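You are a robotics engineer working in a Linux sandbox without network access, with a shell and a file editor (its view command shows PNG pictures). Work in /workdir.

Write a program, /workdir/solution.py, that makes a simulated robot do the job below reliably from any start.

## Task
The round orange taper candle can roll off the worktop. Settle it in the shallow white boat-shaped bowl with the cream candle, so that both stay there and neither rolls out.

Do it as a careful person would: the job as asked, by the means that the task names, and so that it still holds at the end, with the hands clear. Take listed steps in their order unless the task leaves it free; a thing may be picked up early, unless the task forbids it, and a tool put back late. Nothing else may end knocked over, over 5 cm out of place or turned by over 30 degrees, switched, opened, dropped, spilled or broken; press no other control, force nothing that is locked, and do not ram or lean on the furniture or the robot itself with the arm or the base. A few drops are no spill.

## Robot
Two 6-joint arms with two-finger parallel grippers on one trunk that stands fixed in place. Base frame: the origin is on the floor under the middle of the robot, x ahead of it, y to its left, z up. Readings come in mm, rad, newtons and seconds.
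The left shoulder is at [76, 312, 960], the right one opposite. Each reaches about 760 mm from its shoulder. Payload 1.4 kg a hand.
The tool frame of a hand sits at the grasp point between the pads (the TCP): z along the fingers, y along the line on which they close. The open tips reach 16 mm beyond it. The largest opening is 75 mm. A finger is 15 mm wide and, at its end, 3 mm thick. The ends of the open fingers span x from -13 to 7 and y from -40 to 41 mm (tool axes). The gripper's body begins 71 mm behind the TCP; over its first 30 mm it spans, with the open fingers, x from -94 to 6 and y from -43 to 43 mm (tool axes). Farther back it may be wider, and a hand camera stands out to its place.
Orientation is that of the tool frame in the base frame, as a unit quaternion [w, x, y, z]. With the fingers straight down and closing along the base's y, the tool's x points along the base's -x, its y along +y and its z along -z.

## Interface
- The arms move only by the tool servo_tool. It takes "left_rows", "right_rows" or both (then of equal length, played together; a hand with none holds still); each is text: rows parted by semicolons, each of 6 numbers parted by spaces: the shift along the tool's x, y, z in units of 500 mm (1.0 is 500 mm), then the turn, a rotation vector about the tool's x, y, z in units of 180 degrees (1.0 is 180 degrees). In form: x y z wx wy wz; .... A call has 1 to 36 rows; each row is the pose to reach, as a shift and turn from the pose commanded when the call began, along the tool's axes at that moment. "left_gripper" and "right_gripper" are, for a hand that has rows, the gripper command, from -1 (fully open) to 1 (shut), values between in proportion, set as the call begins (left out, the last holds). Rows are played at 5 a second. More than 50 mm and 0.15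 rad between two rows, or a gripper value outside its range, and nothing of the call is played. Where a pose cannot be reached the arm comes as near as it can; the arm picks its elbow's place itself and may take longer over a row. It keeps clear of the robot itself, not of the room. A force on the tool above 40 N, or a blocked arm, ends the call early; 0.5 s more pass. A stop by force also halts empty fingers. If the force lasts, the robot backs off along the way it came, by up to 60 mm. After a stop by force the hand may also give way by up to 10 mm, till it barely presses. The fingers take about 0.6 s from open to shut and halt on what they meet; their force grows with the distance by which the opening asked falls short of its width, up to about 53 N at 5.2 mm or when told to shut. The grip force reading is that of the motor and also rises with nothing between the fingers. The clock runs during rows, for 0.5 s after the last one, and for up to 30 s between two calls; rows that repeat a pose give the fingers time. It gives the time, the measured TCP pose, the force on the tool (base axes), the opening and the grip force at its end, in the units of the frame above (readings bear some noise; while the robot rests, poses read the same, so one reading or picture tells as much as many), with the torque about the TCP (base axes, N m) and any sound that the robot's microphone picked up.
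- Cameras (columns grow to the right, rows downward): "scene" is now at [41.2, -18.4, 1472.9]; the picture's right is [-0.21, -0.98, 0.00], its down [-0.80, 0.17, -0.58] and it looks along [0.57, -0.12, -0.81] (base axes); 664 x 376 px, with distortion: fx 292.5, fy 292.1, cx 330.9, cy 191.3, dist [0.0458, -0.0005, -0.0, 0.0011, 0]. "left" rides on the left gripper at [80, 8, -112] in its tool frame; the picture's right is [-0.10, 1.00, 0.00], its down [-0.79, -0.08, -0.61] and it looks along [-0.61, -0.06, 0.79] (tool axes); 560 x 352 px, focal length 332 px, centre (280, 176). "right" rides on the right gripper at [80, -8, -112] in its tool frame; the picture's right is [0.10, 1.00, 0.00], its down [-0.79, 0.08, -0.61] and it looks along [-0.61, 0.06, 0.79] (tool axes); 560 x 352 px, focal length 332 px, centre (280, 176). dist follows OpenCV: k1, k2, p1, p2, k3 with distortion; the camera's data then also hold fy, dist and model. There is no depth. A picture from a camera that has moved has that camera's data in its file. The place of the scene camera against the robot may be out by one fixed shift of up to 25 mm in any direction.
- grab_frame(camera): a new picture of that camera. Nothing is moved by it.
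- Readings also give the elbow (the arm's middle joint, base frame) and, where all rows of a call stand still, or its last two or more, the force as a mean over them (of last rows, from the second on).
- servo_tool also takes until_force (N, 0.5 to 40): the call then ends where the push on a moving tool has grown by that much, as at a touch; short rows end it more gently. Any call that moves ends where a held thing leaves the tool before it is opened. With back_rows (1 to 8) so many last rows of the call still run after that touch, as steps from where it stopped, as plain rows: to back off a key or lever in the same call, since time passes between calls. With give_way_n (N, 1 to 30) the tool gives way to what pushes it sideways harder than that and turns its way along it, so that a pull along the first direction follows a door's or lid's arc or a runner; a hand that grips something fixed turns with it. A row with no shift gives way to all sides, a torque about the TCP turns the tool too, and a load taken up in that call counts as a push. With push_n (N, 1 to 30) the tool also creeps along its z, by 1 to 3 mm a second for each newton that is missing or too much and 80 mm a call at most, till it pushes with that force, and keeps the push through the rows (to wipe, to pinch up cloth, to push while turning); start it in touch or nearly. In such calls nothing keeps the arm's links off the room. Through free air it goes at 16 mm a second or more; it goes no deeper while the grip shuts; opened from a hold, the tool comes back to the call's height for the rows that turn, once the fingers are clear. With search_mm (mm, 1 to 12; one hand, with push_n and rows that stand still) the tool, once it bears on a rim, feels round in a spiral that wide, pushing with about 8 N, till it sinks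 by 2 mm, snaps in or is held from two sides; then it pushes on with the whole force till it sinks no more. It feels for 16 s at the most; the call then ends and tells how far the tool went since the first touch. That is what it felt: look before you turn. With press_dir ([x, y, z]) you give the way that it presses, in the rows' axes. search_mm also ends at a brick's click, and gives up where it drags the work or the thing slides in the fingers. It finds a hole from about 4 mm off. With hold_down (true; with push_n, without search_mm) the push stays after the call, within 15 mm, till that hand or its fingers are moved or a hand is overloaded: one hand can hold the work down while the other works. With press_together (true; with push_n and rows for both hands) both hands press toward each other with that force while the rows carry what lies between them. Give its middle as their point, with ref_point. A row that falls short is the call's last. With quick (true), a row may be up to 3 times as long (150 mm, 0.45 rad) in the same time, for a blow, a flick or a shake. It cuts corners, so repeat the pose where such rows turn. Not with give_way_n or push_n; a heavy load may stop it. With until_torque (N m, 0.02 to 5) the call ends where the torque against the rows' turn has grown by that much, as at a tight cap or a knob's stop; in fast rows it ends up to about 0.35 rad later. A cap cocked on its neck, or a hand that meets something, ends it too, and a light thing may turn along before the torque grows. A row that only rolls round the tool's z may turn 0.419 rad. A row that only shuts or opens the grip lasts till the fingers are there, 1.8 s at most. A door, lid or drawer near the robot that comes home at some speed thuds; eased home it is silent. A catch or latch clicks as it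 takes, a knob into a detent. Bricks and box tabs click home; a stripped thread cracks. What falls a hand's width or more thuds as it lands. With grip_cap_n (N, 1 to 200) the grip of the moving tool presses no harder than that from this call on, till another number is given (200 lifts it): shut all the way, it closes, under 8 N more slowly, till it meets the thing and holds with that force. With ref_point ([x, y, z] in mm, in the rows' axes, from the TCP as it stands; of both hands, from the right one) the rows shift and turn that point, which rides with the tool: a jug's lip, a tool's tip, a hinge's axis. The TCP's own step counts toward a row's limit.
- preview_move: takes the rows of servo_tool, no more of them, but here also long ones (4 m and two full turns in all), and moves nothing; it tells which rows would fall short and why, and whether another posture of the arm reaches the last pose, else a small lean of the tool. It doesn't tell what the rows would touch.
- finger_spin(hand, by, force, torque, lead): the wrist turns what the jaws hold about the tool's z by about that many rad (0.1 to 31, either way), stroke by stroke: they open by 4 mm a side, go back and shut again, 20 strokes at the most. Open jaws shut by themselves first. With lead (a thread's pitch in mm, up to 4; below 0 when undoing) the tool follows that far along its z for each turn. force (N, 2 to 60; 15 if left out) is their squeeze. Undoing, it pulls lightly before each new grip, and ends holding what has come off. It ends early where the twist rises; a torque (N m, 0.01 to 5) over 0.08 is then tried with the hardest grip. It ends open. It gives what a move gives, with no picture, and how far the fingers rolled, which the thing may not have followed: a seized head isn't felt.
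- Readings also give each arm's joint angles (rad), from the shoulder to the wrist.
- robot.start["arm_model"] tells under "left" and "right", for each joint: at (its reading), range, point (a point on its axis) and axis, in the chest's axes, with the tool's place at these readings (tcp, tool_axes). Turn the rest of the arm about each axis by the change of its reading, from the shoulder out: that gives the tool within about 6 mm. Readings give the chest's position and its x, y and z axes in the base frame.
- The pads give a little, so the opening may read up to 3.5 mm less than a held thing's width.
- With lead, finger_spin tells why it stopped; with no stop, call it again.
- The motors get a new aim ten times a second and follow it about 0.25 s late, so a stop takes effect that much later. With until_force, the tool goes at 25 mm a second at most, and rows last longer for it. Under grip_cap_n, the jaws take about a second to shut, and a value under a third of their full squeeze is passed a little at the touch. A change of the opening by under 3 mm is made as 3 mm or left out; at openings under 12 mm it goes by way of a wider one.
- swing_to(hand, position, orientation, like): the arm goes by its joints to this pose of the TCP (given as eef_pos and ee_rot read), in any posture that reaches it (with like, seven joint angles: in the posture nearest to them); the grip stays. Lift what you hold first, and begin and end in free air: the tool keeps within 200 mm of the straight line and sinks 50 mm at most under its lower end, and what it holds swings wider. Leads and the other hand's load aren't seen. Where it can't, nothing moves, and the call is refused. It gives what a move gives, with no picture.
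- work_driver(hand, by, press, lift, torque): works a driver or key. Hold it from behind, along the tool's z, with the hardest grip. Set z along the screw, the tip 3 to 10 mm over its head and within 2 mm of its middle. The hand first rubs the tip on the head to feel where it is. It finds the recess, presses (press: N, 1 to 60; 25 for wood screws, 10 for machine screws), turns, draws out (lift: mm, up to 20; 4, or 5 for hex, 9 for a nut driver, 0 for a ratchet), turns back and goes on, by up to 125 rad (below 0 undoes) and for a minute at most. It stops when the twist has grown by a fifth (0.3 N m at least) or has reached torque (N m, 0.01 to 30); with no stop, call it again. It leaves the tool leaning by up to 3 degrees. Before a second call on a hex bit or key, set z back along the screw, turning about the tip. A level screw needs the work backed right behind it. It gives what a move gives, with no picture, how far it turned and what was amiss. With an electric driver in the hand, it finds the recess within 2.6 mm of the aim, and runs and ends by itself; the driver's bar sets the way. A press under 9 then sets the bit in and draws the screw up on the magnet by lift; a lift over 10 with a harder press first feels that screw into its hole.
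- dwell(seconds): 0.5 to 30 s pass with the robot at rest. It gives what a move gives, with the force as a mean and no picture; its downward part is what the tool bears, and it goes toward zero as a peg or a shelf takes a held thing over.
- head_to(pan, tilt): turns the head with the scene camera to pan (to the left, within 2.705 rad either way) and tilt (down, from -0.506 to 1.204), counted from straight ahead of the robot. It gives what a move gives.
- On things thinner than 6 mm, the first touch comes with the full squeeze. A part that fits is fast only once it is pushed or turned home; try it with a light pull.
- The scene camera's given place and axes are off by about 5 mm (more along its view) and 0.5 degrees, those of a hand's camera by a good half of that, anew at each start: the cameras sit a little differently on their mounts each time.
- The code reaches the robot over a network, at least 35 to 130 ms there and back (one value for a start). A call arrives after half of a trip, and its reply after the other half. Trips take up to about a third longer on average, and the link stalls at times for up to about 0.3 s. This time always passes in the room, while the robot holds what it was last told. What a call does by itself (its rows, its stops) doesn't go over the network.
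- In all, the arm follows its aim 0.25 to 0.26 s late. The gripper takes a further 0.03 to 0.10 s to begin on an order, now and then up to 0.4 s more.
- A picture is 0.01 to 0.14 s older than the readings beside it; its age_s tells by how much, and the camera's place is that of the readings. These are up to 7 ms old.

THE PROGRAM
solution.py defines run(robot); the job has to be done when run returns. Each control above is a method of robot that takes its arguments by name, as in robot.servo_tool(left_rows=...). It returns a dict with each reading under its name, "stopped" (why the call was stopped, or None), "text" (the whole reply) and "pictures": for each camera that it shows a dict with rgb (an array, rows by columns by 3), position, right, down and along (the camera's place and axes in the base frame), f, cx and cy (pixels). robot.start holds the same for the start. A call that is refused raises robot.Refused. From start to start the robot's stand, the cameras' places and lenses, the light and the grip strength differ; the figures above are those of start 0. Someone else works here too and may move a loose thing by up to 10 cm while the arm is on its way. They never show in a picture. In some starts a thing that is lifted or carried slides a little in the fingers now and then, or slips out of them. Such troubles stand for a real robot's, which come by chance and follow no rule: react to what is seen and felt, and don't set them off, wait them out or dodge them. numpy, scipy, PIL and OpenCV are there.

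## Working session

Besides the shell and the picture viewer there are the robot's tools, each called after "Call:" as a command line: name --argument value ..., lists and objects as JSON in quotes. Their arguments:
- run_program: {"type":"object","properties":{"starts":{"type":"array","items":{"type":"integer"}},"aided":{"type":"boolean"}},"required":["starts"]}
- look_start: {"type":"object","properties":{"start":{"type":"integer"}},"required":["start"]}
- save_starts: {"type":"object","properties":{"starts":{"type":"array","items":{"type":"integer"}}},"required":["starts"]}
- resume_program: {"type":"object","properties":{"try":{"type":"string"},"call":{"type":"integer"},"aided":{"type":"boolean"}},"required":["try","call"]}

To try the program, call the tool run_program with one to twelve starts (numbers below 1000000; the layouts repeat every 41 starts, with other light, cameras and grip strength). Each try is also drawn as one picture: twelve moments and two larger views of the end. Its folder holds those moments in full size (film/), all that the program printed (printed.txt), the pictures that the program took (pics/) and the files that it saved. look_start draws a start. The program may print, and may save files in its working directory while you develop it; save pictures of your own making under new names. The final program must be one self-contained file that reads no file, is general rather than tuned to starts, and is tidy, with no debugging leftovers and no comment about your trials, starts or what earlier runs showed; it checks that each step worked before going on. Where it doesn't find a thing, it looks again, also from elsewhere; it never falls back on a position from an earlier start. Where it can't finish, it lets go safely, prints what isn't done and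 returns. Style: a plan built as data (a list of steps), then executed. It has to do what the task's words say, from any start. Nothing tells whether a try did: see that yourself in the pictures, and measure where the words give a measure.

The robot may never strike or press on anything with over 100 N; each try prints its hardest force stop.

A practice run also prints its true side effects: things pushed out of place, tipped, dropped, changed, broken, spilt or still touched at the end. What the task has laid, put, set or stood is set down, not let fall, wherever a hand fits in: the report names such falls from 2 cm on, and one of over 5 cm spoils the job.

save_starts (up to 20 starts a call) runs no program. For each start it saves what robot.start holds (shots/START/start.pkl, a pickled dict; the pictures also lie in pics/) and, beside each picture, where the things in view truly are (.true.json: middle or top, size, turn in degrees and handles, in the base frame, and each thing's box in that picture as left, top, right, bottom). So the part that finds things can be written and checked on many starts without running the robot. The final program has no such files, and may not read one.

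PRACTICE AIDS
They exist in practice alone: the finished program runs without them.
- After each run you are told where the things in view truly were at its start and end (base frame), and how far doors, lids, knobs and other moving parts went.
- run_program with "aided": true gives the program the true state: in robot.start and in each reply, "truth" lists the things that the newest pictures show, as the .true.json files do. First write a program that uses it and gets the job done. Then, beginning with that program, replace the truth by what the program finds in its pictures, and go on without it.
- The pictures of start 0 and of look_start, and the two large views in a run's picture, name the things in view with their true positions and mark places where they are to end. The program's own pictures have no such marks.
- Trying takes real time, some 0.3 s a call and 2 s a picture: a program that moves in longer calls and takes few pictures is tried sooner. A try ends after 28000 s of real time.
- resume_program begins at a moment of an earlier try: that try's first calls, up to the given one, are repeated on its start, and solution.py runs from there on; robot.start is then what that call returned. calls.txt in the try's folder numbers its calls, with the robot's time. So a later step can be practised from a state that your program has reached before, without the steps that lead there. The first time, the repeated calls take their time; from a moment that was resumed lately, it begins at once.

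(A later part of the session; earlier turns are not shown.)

View /workdir/pics/z.png

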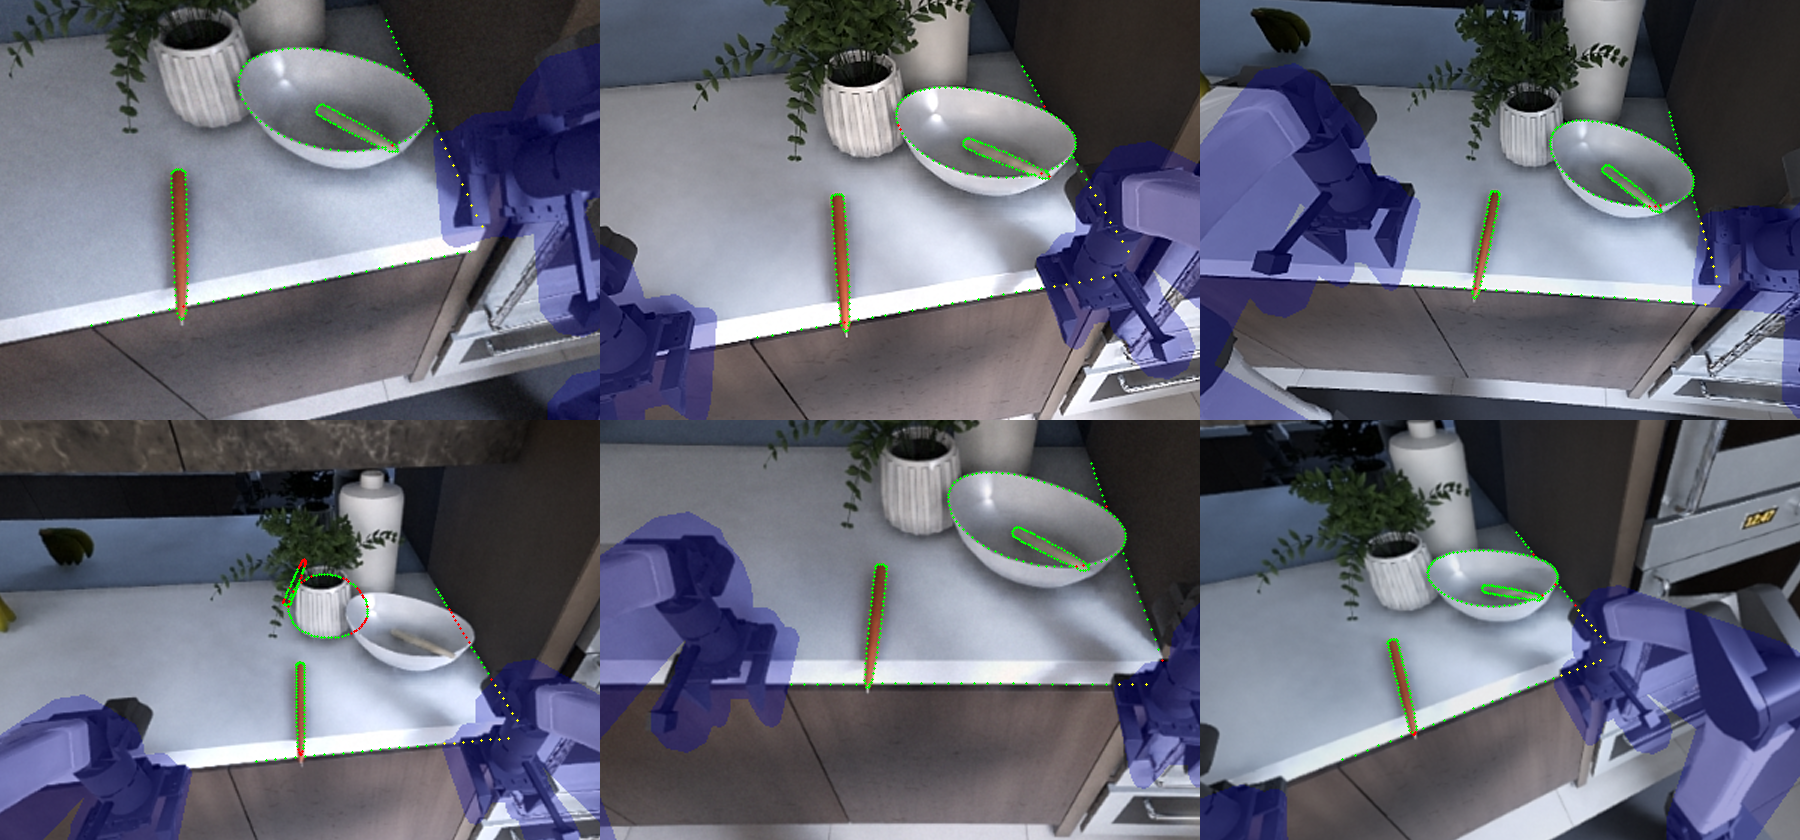

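```bash
cd /workdir; ls -la . dev; cat dev/p1_model.py
```

```text
.:
total 36
drwxr-xr-x  7 agent agent 4096 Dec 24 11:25 .
drwxr-xr-x 22 root  root  4096 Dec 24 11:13 ..
drwxr-xr-x  2 agent agent 4096 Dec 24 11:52 dev
drwxr-xr-x  2 agent agent 4096 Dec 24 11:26 pics
drwxr-xr-x  4 agent agent 4096 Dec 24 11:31 runs
drwxr-xr-x 42 agent agent 4096 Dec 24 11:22 shots
-rw-r--r--  1 agent agent 5067 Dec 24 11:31 solution.py
drwxr-xr-x  3 agent agent 4096 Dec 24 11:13 start0

dev:
total 20596
drwxr-xr-x 2 agent agent     4096 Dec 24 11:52 .
drwxr-xr-x 7 agent agent     4096 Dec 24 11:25 ..
-rw-r--r-- 1 agent agent    31190 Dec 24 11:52 S.py
-rw-r--r-- 1 agent agent     2060 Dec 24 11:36 ba.pkl
-rw-r--r-- 1 agent agent     6612 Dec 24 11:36 ba.py
-rw-r--r-- 1 agent agent      244 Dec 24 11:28 body.pkl
-rw-r--r-- 1 agent agent      911 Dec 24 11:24 cam.py
-rw-r--r-- 1 agent agent     1014 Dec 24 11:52 dbg.py
-rw-r--r-- 1 agent agent     4003 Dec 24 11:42 feas.py
-rw-r--r-- 1 agent agent     2703 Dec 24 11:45 feas2.py
-rw-r--r-- 1 agent agent     2092 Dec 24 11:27 fitbody.py
-rw-r--r-- 1 agent agent     3949 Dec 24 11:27 fitshape.py
-rw-r--r-- 1 agent agent  3884736 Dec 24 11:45 grid.npy
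-rw-r--r-- 1 agent agent     1232 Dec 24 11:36 jo.py
-rw-r--r-- 1 agent agent     1517 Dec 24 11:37 jo2.py
-rw-r--r-- 1 agent agent     3077 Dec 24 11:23 kin.py
-rw-r--r-- 1 agent agent     1831 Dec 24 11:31 mkexp.py
-rw-r--r-- 1 agent agent      945 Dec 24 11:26 ov.py
-rw-r--r-- 1 agent agent     9434 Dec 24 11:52 p1_model.py
-rw-r--r-- 1 agent agent    21756 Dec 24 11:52 p2_see.py
-rw-r--r-- 1 agent agent 17044998 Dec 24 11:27 shape.pkl
-rw-r--r-- 1 agent agent      981 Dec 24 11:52 t_scene.py
-rw-r--r-- 1 agent agent     1895 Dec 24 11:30 views.pkl
-rw-r--r-- 1 agent agent     1895 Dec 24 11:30 views.py
-rw-r--r-- 1 agent agent      568 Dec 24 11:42 wall.py
"""Settle the orange taper candle in the boat-shaped bowl, with the cream candle.

One Gaussian belief holds the places of the things together with the errors of the arms and
cameras; every picture refines it by matching outlines to edges. Grips and arm poses are
searched against that belief for reach and clearance. Units: mm and rad, in the base frame.
"""
import cv2
import numpy as np
from scipy import ndimage
from scipy.spatial import cKDTree
from scipy.spatial.transform import Rotation

DEG = np.pi / 180
UP = np.array([0.0, 0.0, 1.0])
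RNG = np.random.default_rng(0)

# ------------------------------------------------------------------ shapes

# A candle's frame sits at its middle, with x toward the wick. Rows: x, radius.
CANDLE_PROFILE = np.array([(-120, 9.7), (-85, 10.0), (20, 9.1), (60, 7.9), (109, 5.6), (120, 2.0)])
CANDLE_X = np.linspace(-114, 116, 24)
CANDLE_R = np.interp(CANDLE_X, *CANDLE_PROFILE.T)
LYING_HEIGHT, LYING_SLOPE = 8.6, -1.4 * DEG

# The bowl's frame sits under its middle, with x along its length. Its sides dip under its ends.
BOWL_RADII, BOWL_HEIGHT, BOWL_DIP, BOWL_WALL = np.array([154.4, 107.4]), 94.0, 11.8, 4.0
BOWL_PROFILE = np.array([(0, 0), (.4, .001), (.58, .05), (.65, .1), (.735, .2), (.795, .3),
                         (.845, .4), (.885, .5), (.915, .6), (.965, .8), (1, 1)])

# The worktop's frame sits at its front right corner: x inward along the cabinet, y to the left.
USUAL_WORKTOP_HEIGHT, WORKTOP_THICKNESS = 900.0, 40.0

# A finger's cross-sections in the tool frame. Rows: z, thickness, least x.
FINGER = [(14, 3, -9), (7, 4, -13), (0, 5, -17), (-8, 7, -25), (-17, 10, -35), (-27, 14, -47),
          (-38, 18, -60), (-48, 22, -72), (-57, 25, -90)]
FINGER_CORNER = np.array([5.5, 0.0, 16.0])
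FULL_OPENING = 75.0


def rim_points(angle):
    return np.stack([BOWL_RADII[0] * np.cos(angle), BOWL_RADII[1] * np.sin(angle),
                     BOWL_HEIGHT - BOWL_DIP * np.sin(angle) ** 2], -1)


def bowl_section(points):
    """For points in the bowl's frame: share of the way out to the rim, and wall and rim heights."""
    unit = points[..., :2] / BOWL_RADII
    share = np.linalg.norm(unit, axis=-1) + 1e-9
    rim = BOWL_HEIGHT - BOWL_DIP * (unit[..., 1] / share) ** 2
    return share, rim * np.interp(share, *BOWL_PROFILE.T), rim


class BowlField:
    """Distance from points in the bowl's frame to its shell."""
    STEP, CORNER, FAR = 5.0, np.array([-240.0, -190.0, -10.0]), 80.0

    def __init__(self):
        rim = rim_points(np.linspace(0, 2 * np.pi, 200, endpoint=False))
        at = np.linspace(0, len(BOWL_PROFILE) - 1, 60)
        rings = [np.interp(at, np.arange(len(BOWL_PROFILE)), column) for column in BOWL_PROFILE.T]
        shell = np.concatenate([rim * [share, share, height] for share, height in zip(*rings)])
        grid = np.moveaxis(np.indices((97, 77, 39)), 0, -1) * self.STEP + self.CORNER
        self.table = np.minimum(cKDTree(shell).query(grid, distance_upper_bound=self.FAR)[0], self.FAR)

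    def __call__(self, points):
        index = np.moveaxis((points - self.CORNER) / self.STEP, -1, 0)
        return ndimage.map_coordinates(self.table, index, order=1, cval=self.FAR)


def hand_parts(gap):
    """The hand as named groups of spheres (x, y, z, radius) in the tool frame."""
    parts = {name: [(x, sign * (gap / 2 + y), z, 2.0) for z, thick, back in FINGER
                    for x in np.linspace(4, back, (4 - back) // 12 + 2) for y in {thick - 2, 1}
                    if y == thick - 2 or x in (4, back)]
             for name, sign in (("finger", 1), ("thumb", -1))}
    parts["body"] = [(x, y, z, 6.0) for x in np.linspace(0, -88, 7)
                     for z, half in ((-63, 44), (-80, 37), (-95, 37))
                     for y in np.linspace(-half, half, 5 if x == 0 else 2)]
    parts["wrist"] = [(-44, 0, -125, 34), (-44, 0, -160, 34), (-75, 0, -175, 36), (-50, 0, -210, 40),
                      (-44, 0, -240, 42)]
    parts["camera"] = [(x, 0, -124, 11) for x in range(-5, 75, 15)] + [(87, 0, -121, 24)]
    return {name: np.array(spheres, float) for name, spheres in parts.items()}


# ------------------------------------------------------------------ geometry, on stacks of poses

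def unit(v):
    return v / (np.linalg.norm(v, axis=-1, keepdims=True) + 1e-12)


def turn(rotvec):
    return Rotation.from_rotvec(rotvec).as_matrix()


def euler(axes, *angles):
    return Rotation.from_euler(axes, np.stack(np.broadcast_arrays(*angles), -1)).as_matrix()


def inverse(rot):
    return np.swapaxes(rot, -1, -2)


def rotate(rot, v):
    return (rot @ v[..., None])[..., 0]


def out_of(frame, points):
    """Points given in a frame (origin, axes), expressed in its parent."""
    return points @ inverse(frame[1]) + frame[0][..., None, :]


def into(frame, points):
    return (points - frame[0][..., None, :]) @ frame[1]


def direction(azimuth, slope):
    return np.stack([np.cos(azimuth) * np.cos(slope), np.sin(azimuth) * np.cos(slope), np.sin(slope)], -1)


def line_values(middle, axis):
    """A candle as the belief stores it: middle, azimuth and slope."""
    return np.concatenate([middle, np.arctan2(axis[..., 1:2], axis[..., :1]), np.arcsin(axis[..., 2:])], -1)


def candle_spine(middle, axis):
    return middle[..., None, :] + CANDLE_X[:, None] * axis[..., None, :]


def candle_distance(points, middle, axis):
    along = np.clip((points - middle) @ axis, CANDLE_X[0], CANDLE_X[-1])
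    offset = points - middle - along[..., None] * axis
    return np.linalg.norm(offset, axis=-1) - np.interp(along, *CANDLE_PROFILE.T)


def evolve(cost, crowd, spread, rounds=14, low=-np.inf, high=np.inf):
    """Minimise cost, which rates a stack of vectors, beginning with the given crowd."""
    costs = np.concatenate([cost(part) for part in np.array_split(crowd, len(crowd) // 3000 + 1)])
    for k in range(rounds):
        best = np.argsort(costs)[:24]
        a, b, c = crowd[best][RNG.integers(0, len(best), (3, 240))]
        noise = RNG.normal(size=a.shape) * spread * RNG.uniform(0.2, 1, (len(a), 1)) * 0.1 ** (k / rounds)
        children = np.clip(a + RNG.uniform(0, 0.8, (len(a), 1)) * (b - c) + noise, low, high)
        crowd, costs = np.r_[crowd[best], children], np.r_[costs[best], cost(children)]
    return crowd[np.argmin(costs)], costs.min()


class Chain:
    """The kinematics of one arm, as its motors read."""
    JOINTS = [0, 1, 3, 4, 5, 6]
    LIMIT_MARGIN, LEAST_ELBOW_BEND = 0.09, 0.62

    def __init__(self, start, side):
        model = start["arm_model"][side]
        chest = np.array(start["chest position"]), np.array(start["chest axes"], float).T
        self.at = np.array(model["at"])[self.JOINTS]
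        self.points = out_of(chest, np.array(model["point"])[self.JOINTS])
        self.axes = unit(np.array(model["axis"])[self.JOINTS]) @ chest[1].T
        self.tcp = out_of(chest, np.array([model["tcp"]]))[0]
        self.tool = Rotation.from_matrix(chest[1] @ np.array(model["tool_axes"]).T).as_matrix()
        self.low, self.high = (np.array(model["range"])[self.JOINTS] + [self.LIMIT_MARGIN, -self.LIMIT_MARGIN]).T
        self.low[2] = self.LEAST_ELBOW_BEND
        self.home = np.array([0.0, 0.14, 2.06, np.pi - 2.2, np.pi / 2, 0.0])

    def links(self, q):
        """Tool position and axes, and each joint's point and axis."""
        rot, shift, points, axes = np.tile(np.eye(3), (len(q), 1, 1)), np.zeros((len(q), 3)), [], []
        for angle, point, axis in zip((q - self.at).T, self.points, self.axes):
            points.append(rot @ point + shift)
            axes.append(rot @ axis)
            rot = rot @ turn(angle[:, None] * axis)
            shift = points[-1] - rot @ point
        return rot @ self.tcp + shift, rot @ self.tool, np.stack(points, 1), np.stack(axes, 1)

    def true_links(self, q, errors):
        """The same with the arm's errors: joint offsets, which move the tool least at home, and a shift."""
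        offsets = np.atleast_2d(errors)[:, :6]
        shift = errors[..., 6:9] + self.links(self.home[None])[0] - self.links(self.home + offsets)[0]
        position, rot, points, axes = self.links(q + offsets)
        return position + shift, rot, points + shift[:, None], axes

    def solve(self, position, rot, errors, seed=None):
        """Joint readings that truly put the tool at these poses, and by how much they miss."""
        offsets = errors[:6]
        position = position - self.true_links(self.home[None], errors)[0] + self.links((self.home + offsets)[None])[0]
        q = np.tile([0.3, 0.6, 1.0, 0.8, np.pi / 2, 0.0] if seed is None else seed, (len(position), 1))
        for _ in range(12):
            at, tool, points, axes = self.links(q + offsets)
            miss = np.c_[position - at, 200 * Rotation.from_matrix(rot @ inverse(tool)).as_rotvec()]
            effect = np.concatenate([np.cross(axes, at[:, None] - points), 200 * axes], 2)
            step = np.linalg.solve(effect @ inverse(effect) + 100 * np.eye(6), effect @ miss[..., None])[..., 0]
            step *= 0.5 / np.maximum(0.5, np.abs(step).max(1, keepdims=True))
            q = np.clip(q + step, self.low, self.high)
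        return q, np.linalg.norm(miss, axis=1)


def joints_of(reading, side):
    return np.array(reading[side + "_joint angles"])[Chain.JOINTS]


def tool_of(reading, side):
    w, x, y, z = reading[side + "_ee_rot"]
    return np.array(reading[side + "_eef_pos"]), Rotation.from_quat([x, y, z, w]).as_matrix()
```

```bash
cd /workdir; cat dev/p2_see.py; cat dev/t_scene.py; cat dev/dbg.py
```

```text
# ------------------------------------------------------------------ belief

ARM_DOUBT = np.r_[np.array([0.5, 0.6, 0.6, 4, 3.5, 3.5]) * DEG, [5] * 3, [2] * 3, [0.3 * DEG] * 3]
DOUBT = {
    "scene": np.r_[[14] * 3, [0.5 * DEG] * 3],      # the head camera's shift and turn
    "right": ARM_DOUBT,                             # joint offsets, shift, the camera's shift and turn
    "left": ARM_DOUBT,
    "play": np.r_[[1.0] * 3, [0.3 * DEG] * 3],      # what differs from picture to picture
    "height": np.array([50.0]),                     # of the worktop
    "worktop": np.array([30, 30, 5 * DEG]),
    "bowl": np.array([30, 30, 10 * DEG]),
    "cream": np.array([5, 5, 4, 3 * DEG, 3 * DEG]),  # in the bowl's frame
    "candle": np.array([30, 30, 0.5, 10 * DEG, 0.3 * DEG]),  # over the worktop, or in the hand that holds it
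}
ENDS = np.cumsum([len(doubt) for doubt in DOUBT.values()])
AT = {name: slice(end - len(doubt), end) for (name, doubt), end in zip(DOUBT.items(), ENDS)}
FREE_CANDLE_DOUBT = np.array([8, 8, 8, 5 * DEG, 5 * DEG])


class Belief:
    """Mean and covariance of all that is estimated. Methods with x take a stack of states."""

    def __init__(self, chains):
        self.chains = chains
        self.mean = np.zeros(ENDS[-1])
        self.mean[AT["height"]] = USUAL_WORKTOP_HEIGHT
        self.cov = np.diag(np.concatenate(list(DOUBT.values())) ** 2)
        self.known = set()
        self.holder = None

    def __getitem__(self, name):
        return self.mean[AT[name]]

    def reset(self, name, value, doubt):
        self.mean, self.cov = self.mean.copy(), self.cov.copy()
        self.mean[AT[name]] = value
        self.cov[AT[name]] = self.cov[:, AT[name]] = 0
        self.loosen(name, doubt)

    def loosen(self, name, doubt):
        self.cov[AT[name], AT[name]] += np.diag(np.square(doubt))

    def hand(self, side, q, x=None):
        if x is None:
            return self.chains[side].true_links(np.atleast_2d(q), self[side])[:2]
        at, tool = self.chains[side].true_links(np.atleast_2d(q), x[:, AT[side]])[:2]
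        return at + x[:, AT["play"]][:, :3], turn(x[:, AT["play"]][:, 3:]) @ tool

    def frame(self, thing, x=None):
        """Of the bowl or the worktop."""
        x = self.mean[None] if x is None else x
        values = x[:, AT[thing]]
        return np.c_[values[:, :2], x[:, AT["height"]]], turn(values[:, 2:] * UP)

    def line(self, thing, reading=None, x=None):
        """Middle and axis of a candle."""
        x = self.mean[None] if x is None else x
        values = x[:, AT[thing]]
        middle, axis = values[:, :3], direction(values[:, 3], values[:, 4])
        if thing == "candle" and not self.holder:
            return middle + x[:, AT["height"]] * UP, axis
        origin, rot = (self.frame("bowl", x) if thing == "cream"
                       else self.hand(self.holder, joints_of(reading, self.holder), x))
        return origin + rotate(rot, middle), rotate(rot, axis)


# ------------------------------------------------------------------ pictures

class Edges:
    """The edges of one channel of a picture, looked up by place and by the way they rise."""
    SECTORS = 16

    def __init__(self, channel, least, allowed=True):
        gy, gx = (ndimage.gaussian_filter(channel, 0.9, order=order) for order in ((1, 0), (0, 1)))
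        size = np.hypot(gx, gy)
        v, u = np.nonzero((size > max(least, 3 * np.percentile(size, 25))) & allowed)
        way = unit(np.c_[gx[v, u], gy[v, u]])
        ahead, behind = (ndimage.map_coordinates(size, [v + s * way[:, 1], u + s * way[:, 0]], order=1,
                                                 mode="nearest") for s in (1, -1))
        peak = (size[v, u] >= ahead) & (size[v, u] > behind)
        ridge = np.zeros(size.shape, np.uint8)
        ridge[v[peak], u[peak]] = 1
        _, labels, stats, _ = cv2.connectedComponentsWithStats(ridge)
        keep = peak & (stats[labels[v, u], cv2.CC_STAT_AREA] >= 6)
        shift = (ahead - behind)[keep] / (4 * size[v, u] - 2 * ahead - 2 * behind)[keep]
        self.pixels, self.way, self.shape = np.c_[u, v][keep], way[keep], size.shape
        self.places = np.r_[self.pixels + shift[:, None] * self.way, [[1e4, 1e4]]]
        self.tables = {}

    def table(self, signed):
        """For each sector and pixel, the index of the nearest edge that rises that way."""
        if signed not in self.tables:
            table = np.full((self.SECTORS, *self.shape), -1, np.int32)
            for k, angle in enumerate(np.arange(self.SECTORS) * 2 * np.pi / self.SECTORS):
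                agree = self.way @ [np.cos(angle), np.sin(angle)]
                chosen = np.flatnonzero((agree if signed else np.abs(agree)) > np.cos(24 * DEG))
                if len(chosen):
                    free = np.ones(self.shape, np.uint8)
                    free[self.pixels[chosen, 1], self.pixels[chosen, 0]] = 0
                    labels = cv2.distanceTransformWithLabels(free, cv2.DIST_L2, 5, labelType=cv2.DIST_LABEL_PIXEL)[1]
                    table[k] = chosen[labels - 1]
            self.tables[signed] = table
        return self.tables[signed]

    def nearest(self, rows, columns, normals, signed):
        angle = np.arctan2(normals[..., 1], normals[..., 0])
        sector = np.rint(angle * self.SECTORS / (2 * np.pi)).astype(int) % self.SECTORS
        return self.places[self.table(signed)[sector, rows, columns]]


class Picture:
    """One picture, with its edges and with what the robot itself covers."""

    def __init__(self, camera, data, reading, belief):
        self.camera, self.data, self.reading, self.belief = camera, data, reading, belief
        red, green, blue = np.moveaxis(data["rgb"].astype(np.float32), -1, 0)
        grey = (red + green + blue) / 3
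        level = np.percentile(grey, 85)
        soft = [ndimage.gaussian_filter(c, 0.8) for c in (red, green, blue)]
        self.orange = (soft[0] > 1.45 * soft[1] + 4) & (soft[0] > 1.7 * soft[2] + 4) & (soft[1] > 0.85 * soft[2])
        self.orange = ndimage.binary_opening(self.orange)
        near_orange = ndimage.binary_dilation(self.orange, iterations=3)
        light = Edges(grey / level, 0.012)
        self.edges = {"bowl": light, "worktop": light,
                      "candle": Edges((red - green) / level, 0.015, near_orange),
                      "cream": Edges((0.5 * (red + green) - blue) / level, 0.008, ~near_orange)}
        self.shape = grey.shape
        self.covered = self.robot_mask()

    def eye(self, x):
        """The camera's frame under each state."""
        position = np.array(self.data["position"], float)
        rot = np.array([self.data[key] for key in ("right", "down", "along")], float).T
        if self.camera == "scene":
            errors = x[:, AT["scene"]] + 0.3 * x[:, AT["play"]]
            return position + errors[:, :3], turn(errors[:, 3:]) @ rot
        q = joints_of(self.reading, self.camera)
        read_at, read_rot = (part[0] for part in self.belief.chains[self.camera].links(q[None])[:2])
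        at, tool = self.belief.hand(self.camera, q, x)
        mount = x[:, AT[self.camera]][:, 9:]
        return (at + rotate(tool, (position - read_at) @ read_rot + mount[:, :3]),
                tool @ turn(mount[:, 3:]) @ read_rot.T @ rot)

    def project(self, eye, points):
        """Pixels and depths."""
        local = into(eye, points)
        depth = local[..., 2]
        a, b = (np.clip(local[..., k] / np.maximum(depth, 10), -3, 3) for k in (0, 1))
        if "dist" in self.data:
            k1, k2, p1, p2, k3 = self.data["dist"]
            r = a * a + b * b
            gain = 1 + r * (k1 + r * (k2 + r * k3))
            a, b = a * gain + 2 * p1 * a * b + p2 * (r + 2 * a * a), b * gain + p1 * (r + 2 * b * b) + 2 * p2 * a * b
        f = self.data["f"]
        return np.stack([f * a + self.data["cx"], self.data.get("fy", f) * b + self.data["cy"]], -1), depth

    def on_level(self, pixels, height):
        """Where the rays of these pixels meet a level plane."""
        f = self.data["f"]
        matrix = np.array([[f, 0, self.data["cx"]], [0, self.data.get("fy", f), self.data["cy"]], [0, 0, 1]])
        flat = cv2.undistortPoints(pixels[:, None].astype(float), matrix, np.array(self.data.get("dist", [0.0] * 5)))
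        origin, rot = (part[0] for part in self.eye(self.belief.mean[None]))
        rays = np.c_[flat[:, 0], np.ones(len(flat))] @ rot.T
        return origin + rays * ((height - origin[2]) / np.minimum(rays[:, 2], -0.05))[:, None]

    def robot_mask(self):
        mask = np.zeros(self.shape, np.uint8)
        eye = self.eye(self.belief.mean[None])
        ring = direction(np.linspace(0, 2 * np.pi, 10), np.zeros(10))[:, :2]
        for side, chain in self.belief.chains.items():
            at, tool, joints, _ = chain.true_links(joints_of(self.reading, side)[None], self.belief[side])
            own = side == self.camera
            groups = [(out_of((at, tool), spheres[:, :3]), spheres[:, 3] + (0.5 if own else 12))
                      for name, spheres in hand_parts(self.reading[side + "_finger_gap"]).items()
                      if not (own and name in ("wrist", "camera"))]
            groups += [(joints[:, k:k + 2], np.full(2, 58)) for k in (1, 2) if not own]
            for centres, radii in groups:
                pixels, depth = (part[0] for part in self.project(eye, centres))
                if depth.min() > 30:
                    blob = pixels[:, None] + (self.data["f"] * radii / depth)[:, None, None] * ring
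                    cv2.fillConvexPoly(mask, cv2.convexHull(np.rint(blob).astype(np.int32).reshape(-1, 2)), 1)
        return mask > 0


class Outline:
    """Marks along the outline that a thing shows in a picture, under any state."""
    RINGS = np.array([(x, r * np.cos(a), r * np.sin(a)) for x, r in CANDLE_PROFILE
                      for a in np.linspace(0, 2 * np.pi, 32, endpoint=False)])

    def __init__(self, picture, thing, x, cull=True):
        self.picture, self.thing = picture, thing
        eye = picture.eye(x[None])
        if thing == "bowl":
            angle = np.linspace(0, 2 * np.pi, 80, endpoint=False)
            self.marks, ahead = rim_points(angle), rim_points(angle + 0.01)
        elif thing == "worktop":
            steps = np.arange(15, 560, 20.0)[:, None]
            self.marks = np.r_[steps * [1, 0, 0], steps * [0, 1, 0] - WORKTOP_THICKNESS * UP]
            ahead = self.marks + np.repeat([[1, 0, 0], [0, -1, 0]], len(steps), 0)
        else:
            self.marks, ahead = self.candle_marks(x, eye)
        self.ahead = self.marks + unit(ahead - self.marks)
        if cull and thing != "bowl" and "bowl" in picture.belief.known:
            shown = ~self.behind_bowl(out_of(self.frame(x[None], eye), self.marks)[0], x, eye[0][0])
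            self.marks, self.ahead = self.marks[shown], self.ahead[shown]

    def frame(self, x, eye):
        belief = self.picture.belief
        if self.thing in ("bowl", "worktop"):
            return belief.frame(self.thing, x)
        middle, axis = belief.line(self.thing, self.picture.reading, x)
        across = unit(np.cross(axis, middle - eye[0]))
        return middle, np.stack([axis, across, np.cross(axis, across)], -1)

    def candle_marks(self, x, eye, count=64):
        """Marks round the silhouette, closer together at its ends."""
        pixels, depth = (part[0] for part in self.picture.project(eye, out_of(self.frame(x[None], eye), self.RINGS)))
        hull = cv2.convexHull(pixels.astype(np.float32), clockwise=True, returnPoints=False)[:, 0]
        corners = self.RINGS[np.r_[hull, hull[0]]]
        sides = np.diff(corners, axis=0)
        lengths = np.r_[0, np.cumsum(np.linalg.norm(sides * [1, 3, 3], axis=1))]
        at = np.linspace(0, lengths[-1], count, endpoint=False)
        marks = np.stack([np.interp(at, lengths, column) for column in corners.T], 1)
        return marks, marks + sides[np.minimum(np.searchsorted(lengths, at, "right"), len(sides)) - 1]

    def behind_bowl(self, points, x, origin):
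        rays = points[:, None] + unit(origin - points)[:, None] * np.arange(6, 420, 3.0)[:, None]
        local = into(tuple(part[0] for part in self.picture.belief.frame("bowl", x[None])), rays)
        share, wall, rim = bowl_section(local)
        inside, low = (share < 1) & (local[..., 2] > wall), local[..., 2] < rim + 2
        return ((inside[:, 1:] != inside[:, :-1]) & low[:, 1:]).any(1)

    def pixels(self, x):
        """For each state and mark: its pixel, the outline's normal there, and its depth."""
        eye = self.picture.eye(x)
        frame = self.frame(x, eye)
        pixels, depth = self.picture.project(eye, out_of(frame, self.marks))
        along = unit(self.picture.project(eye, out_of(frame, self.ahead))[0] - pixels)
        return pixels, np.stack([along[..., 1], -along[..., 0]], -1), depth

    def compare(self, x):
        """For each state and mark: its offset from the nearest like edge, its normal and depth,
        and whether it is in view."""
        pixels, normals, depth = self.pixels(x)
        height, width = self.picture.shape
        columns, rows = np.moveaxis(np.rint(pixels).astype(int), -1, 0)
        shown = (depth > 30) & (columns > 2) & (rows > 2) & (columns < width - 3) & (rows < height - 3)
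        columns, rows = np.clip(columns, 0, width - 1), np.clip(rows, 0, height - 1)
        edges = self.picture.edges[self.thing].nearest(rows, columns, normals, self.thing != "bowl")
        return pixels - edges, normals, depth, shown & ~self.picture.covered[rows, columns]

    def misfit(self, x, reach):
        offsets, _, depth, shown = self.compare(x)
        reach = np.hypot(reach, 1.5 * self.picture.data["f"] / np.maximum(depth, 30))
        return np.where(shown, np.minimum(np.linalg.norm(offsets, axis=-1) / reach, 1), 0.75).sum(1)

    def support(self, x):
        """How many marks are in view, and the share of them that lie on an edge."""
        offsets, _, depth, shown = (part[0] for part in self.compare(x[None]))
        near = np.linalg.norm(offsets, axis=-1) < np.hypot(1.5, 1.2 * self.picture.data["f"] / np.maximum(depth, 30))
        return int(shown.sum()), (near & shown).sum() / max(1, shown.sum())


def effect_on(outlines, x):
    """How each value of the state moves each mark along its normal."""
    steps = np.concatenate(list(DOUBT.values())) * 1e-3
    columns = []
    for outline in outlines:
        pixels, normals, _ = outline.pixels(np.r_[x[None], x + np.diag(steps)])
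        columns.append(((pixels[1:] - pixels[0]) * normals[0]).sum(-1) / steps[:, None])
    return np.concatenate(columns, 1).T


def match(picture, things):
    """The belief's mean and covariance after this picture; the belief itself is left as it is."""
    prior, cov = picture.belief.mean, picture.belief.cov
    outlines = [Outline(picture, thing, prior) for thing in things]
    root = np.linalg.cholesky(cov)
    shown = np.concatenate([outline.compare(prior[None])[3][0] for outline in outlines])
    if not shown.any():
        return prior, cov
    _, sizes, ways = np.linalg.svd(effect_on(outlines, prior)[shown] @ root / np.sqrt(shown.sum()), full_matrices=False)
    basis = ways[:max(1, (sizes > 0.5).sum())] @ root.T
    crowd = np.r_[np.zeros((1, len(basis))), RNG.normal(size=(int(np.clip(600 * sizes[0], 500, 12000)), len(basis)))]
    reach = np.clip(0.4 * sizes[0], 3, 7)
    best, _ = evolve(lambda z: sum(outline.misfit(prior + z @ basis, reach) for outline in outlines)
                     + 0.25 * (z * z).sum(1), crowd, 0.3, 10 if sizes[0] < 5 else 20)
    x = prior + best @ basis
    for reach in (5, 4, 3, 3, 2.5, 2.5, 2.5):
        outlines = [Outline(picture, thing, x) for thing in things]
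        offsets, normals, depth, shown = (np.concatenate(parts, 1)[0]
                                          for parts in zip(*(outline.compare(x[None]) for outline in outlines)))
        per_mm = picture.data["f"] / np.maximum(depth, 30)
        trust = shown * np.maximum(0, 1 - (offsets ** 2).sum(1) / (reach ** 2 + (1.5 * per_mm) ** 2))
        weight = trust / np.hypot(1.3, 1.3 * per_mm)
        effect = effect_on(outlines, x) * weight[:, None]
        gain = np.linalg.solve(effect @ cov @ effect.T + np.eye(len(weight)), effect @ cov).T
        x = prior + gain @ (effect @ (x - prior) - weight * (offsets * normals).sum(1))
    cov = cov - gain @ effect @ cov
    return x, (cov + cov.T) / 2


def grid(*axes):
    return np.stack(np.meshgrid(*axes, indexing="ij"), -1).reshape(-1, len(axes))


def leaning_in_bowl(feet):
    """Candles that rest in the bowl, in its frame, from rows of: the foot's x and y, and the azimuth."""
    foot = np.c_[feet[:, :2], bowl_section(feet)[1] + BOWL_WALL + 10]
    level = direction(feet[:, 2], 0 * feet[:, 2])
    spans = np.arange(60, 232, 4.0)
    share, wall, _ = bowl_section(foot[:, None] + spans[:, None] * level[:, None])
    rise = wall + 11 - foot[:, 2:]
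    touches = (share < 1.03) & (np.hypot(spans, rise) < 245)
    axis = direction(feet[:, 2], np.where(touches, np.arctan2(rise, spans), -1).max(1))
    return line_values(foot + 120 * axis, axis)


def guesses(picture, thing):
    """Ways to search a whole picture for a thing. Each: a crowd of parameters, their spread,
    the map from them to the thing's values, and the doubt about what is found."""
    belief = picture.belief
    feet = grid(np.arange(-110, 111, 10), np.arange(-70, 71, 10), np.arange(0, 360, 6) * DEG)
    feet = feet[bowl_section(feet)[0] < 0.8]
    if thing == "worktop":
        crowd = grid(np.arange(200, 700, 14), np.arange(-750, 100, 14), np.arange(-30, 31, 3) * DEG)
        corners = np.c_[crowd[:, :2], np.full(len(crowd), belief["height"])], turn(crowd[:, 2:] * UP)
        bowl = into(corners, belief.frame("bowl")[0])[:, 0]
        return [(crowd[(bowl[:, :2] > 90).all(1)], [8, 8, 2 * DEG], lambda v: v, DOUBT[thing])]
    if thing == "bowl":
        crowd = grid(np.arange(350, 900, 11), np.arange(-550, 550, 11), np.arange(0, 180, 15) * DEG)
        return [(crowd, [8, 8, 8 * DEG], lambda v: v, DOUBT[thing])]
    if thing == "cream":
        return [(feet, [6, 6, 4 * DEG], leaning_in_bowl, DOUBT[thing])]
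    if belief.holder:
        spread = np.array([25, 1, 25, 1.5 * DEG, 15 * DEG])
        return [(belief[thing] + RNG.normal(size=(8000, 5)) * spread, spread / 4, lambda v: v, spread / 3)]
    rows, columns = np.nonzero(picture.orange)
    if len(rows) < 20:
        return []
    chosen = RNG.integers(0, len(rows), 15000)
    spots = picture.on_level(np.c_[columns, rows][chosen], belief["height"][0] + LYING_HEIGHT)
    azimuth = RNG.uniform(-np.pi, np.pi, len(spots))
    lying = np.c_[spots[:, :2], azimuth]
    ways = [(lying, [8, 8, 4 * DEG],
             lambda v: np.c_[v[:, :2], np.full(len(v), LYING_HEIGHT), v[:, 2], np.full(len(v), LYING_SLOPE)],
             DOUBT[thing])]
    if "bowl" in belief.known:
        def in_bowl(v):
            values = leaning_in_bowl(v) + np.abs(v[:, 3:]) * [0, 0, 1, 0, 0]
            values[:, :3] = out_of(belief.frame("bowl"), values[:, :3])[0] - belief["height"] * UP
            return values + [0, 0, 0, belief["bowl"][2], 0]
        ways.append((np.c_[feet, RNG.uniform(0, 20, len(feet))], [6, 6, 4 * DEG, 3], in_bowl, FREE_CANDLE_DOUBT))
    return ways


def locate(picture, thing):
    """Search the picture for a thing; gives its values and their doubt, or None."""
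    mean = picture.belief.mean
    found = []
    for crowd, spread, to_values, doubt in guesses(picture, thing):
        def states(parameters):
            x = np.tile(mean, (len(parameters), 1))
            x[:, AT[thing]] = to_values(parameters)
            return x
        best = crowd[len(crowd) // 2]
        for reach in (6, 3):
            outline = Outline(picture, thing, states(best[None])[0], cull=False)
            best, misfit = evolve(lambda v: outline.misfit(states(v), reach), crowd, np.array(spread))
            crowd = best + RNG.normal(size=(300, len(best))) * spread
            if thing == "candle" and len(best) == 3:
                crowd[::2, 2] += np.pi
        found.append((misfit, to_values(best[None])[0], doubt))
    return min(found, key=lambda entry: entry[0])[1:] if found else None


ENOUGH_MARKS, GOOD_SUPPORT = 14, 0.5


def absorb(picture, things=("candle", "bowl", "cream", "worktop")):
    """Update the belief with a picture. Things that are not where they were are searched for.
    Gives the things that the picture confirms."""
    belief = picture.belief
    belief.reset("play", 0, DOUBT["play"])

    def confirmed(x, thing):
        count, share = Outline(picture, thing, x).support(x)
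        return count >= ENOUGH_MARKS and share >= GOOD_SUPPORT

    seen = [thing for thing in things if thing in belief.known]
    x = match(picture, seen)[0] if seen else belief.mean
    doubtful = [thing for thing in things if thing not in seen or not confirmed(x, thing)]
    seen = [thing for thing in seen if thing not in doubtful]
    if seen:
        belief.mean, belief.cov = match(picture, seen) if doubtful else match(picture, seen)
    for thing in doubtful:
        if thing in ("cream", "worktop") and "bowl" not in seen:
            continue
        if thing in belief.known and (thing == "worktop" or Outline(picture, thing, x).support(x)[0] < ENOUGH_MARKS):
            continue
        found = locate(picture, thing)
        if found:
            before = belief.mean, belief.cov
            belief.reset(thing, *found)
            after = match(picture, [thing])
            belief.mean, belief.cov = before
            if confirmed(after[0], thing):
                belief.mean, belief.cov = after
                belief.known.add(thing)
                seen.append(thing)
    return seen


import sys,pickle,json,time,numpy as np
open('S.py','w').write(open('p1_model.py').read()+open('p2_see.py').read())
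import S,dbg
np.set_printoptions(precision=1,suppress=True,linewidth=190)
ims=[]
for i in eval(sys.argv[1]):
    st=pickle.load(open(f'../shots/{i}/start.pkl','rb')); T=json.load(open(f'../shots/{i}/pics/000_scene.true.json'))['things']
    t=time.time(); b=S.Belief({s:S.Chain(st,s) for s in ('right','left')}); pic=S.Picture('scene',st['pictures']['scene'],st,b); seen=S.absorb(pic)
    d=lambda v,k:np.r_[v[:k],np.degrees(v[k:])]
    c=T[1]['centre']; rel=np.r_[b['bowl'][:2],0]
    print(i,len(seen),'h',b['height'],'bowl',d(b['bowl'],2)-[c[0],c[1],0],'cand',d(b['candle'],3)-[*rel,0,0],'cream',d(b['cream'],3),'wt',d(b['worktop'],2)-rel,[round(float(S.Outline(pic,t,b.mean).support(b.mean)[1]),2) for t in ('candle','bowl','cream','worktop')],round(time.time()-t,1))
    ims.append(dbg.overlay(S,pic,1.5,(100,50,400,280)))
dbg.sheet(ims[:6],3,'../pics/z.png')
import numpy as np, cv2
from PIL import Image
def overlay(S,pic,s=1.5,crop=None,things=None):
    b=pic.belief; im=pic.data['rgb'].copy(); im[pic.covered]=(im[pic.covered]*.7+[0,0,50]).astype(np.uint8)
    im=cv2.resize(im,None,fx=s,fy=s,interpolation=cv2.INTER_CUBIC)
    for t in things or b.known:
        o=S.Outline(pic,t,b.mean); uv=o.pixels(b.mean[None])[0][0]; off,_,d,sh=(p[0] for p in o.compare(b.mean[None]))
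        for (u,v),e,k in zip(uv,np.linalg.norm(off,axis=1),sh):
            if abs(u)<3e3 and abs(v)<3e3: cv2.circle(im,(int((u+.5)*s),int((v+.5)*s)),1,(0,255,0) if k and e<2 else (255,0,0) if k else (255,255,0),-1)
    if crop is not None: x,y,w,h=[int(c*s) for c in crop]; x=max(x,0);y=max(y,0); im=im[y:y+h,x:x+w]
    return im
def sheet(ims,n,path):
    h=max(i.shape[0] for i in ims); w=max(i.shape[1] for i in ims)
    W=np.zeros((h*((len(ims)+n-1)//n),w*n,3),np.uint8)
    for j,i in enumerate(ims): W[j//n*h:j//n*h+i.shape[0],j%n*w:j%n*w+i.shape[1]]=i
    Image.fromarray(W).save(path)
```

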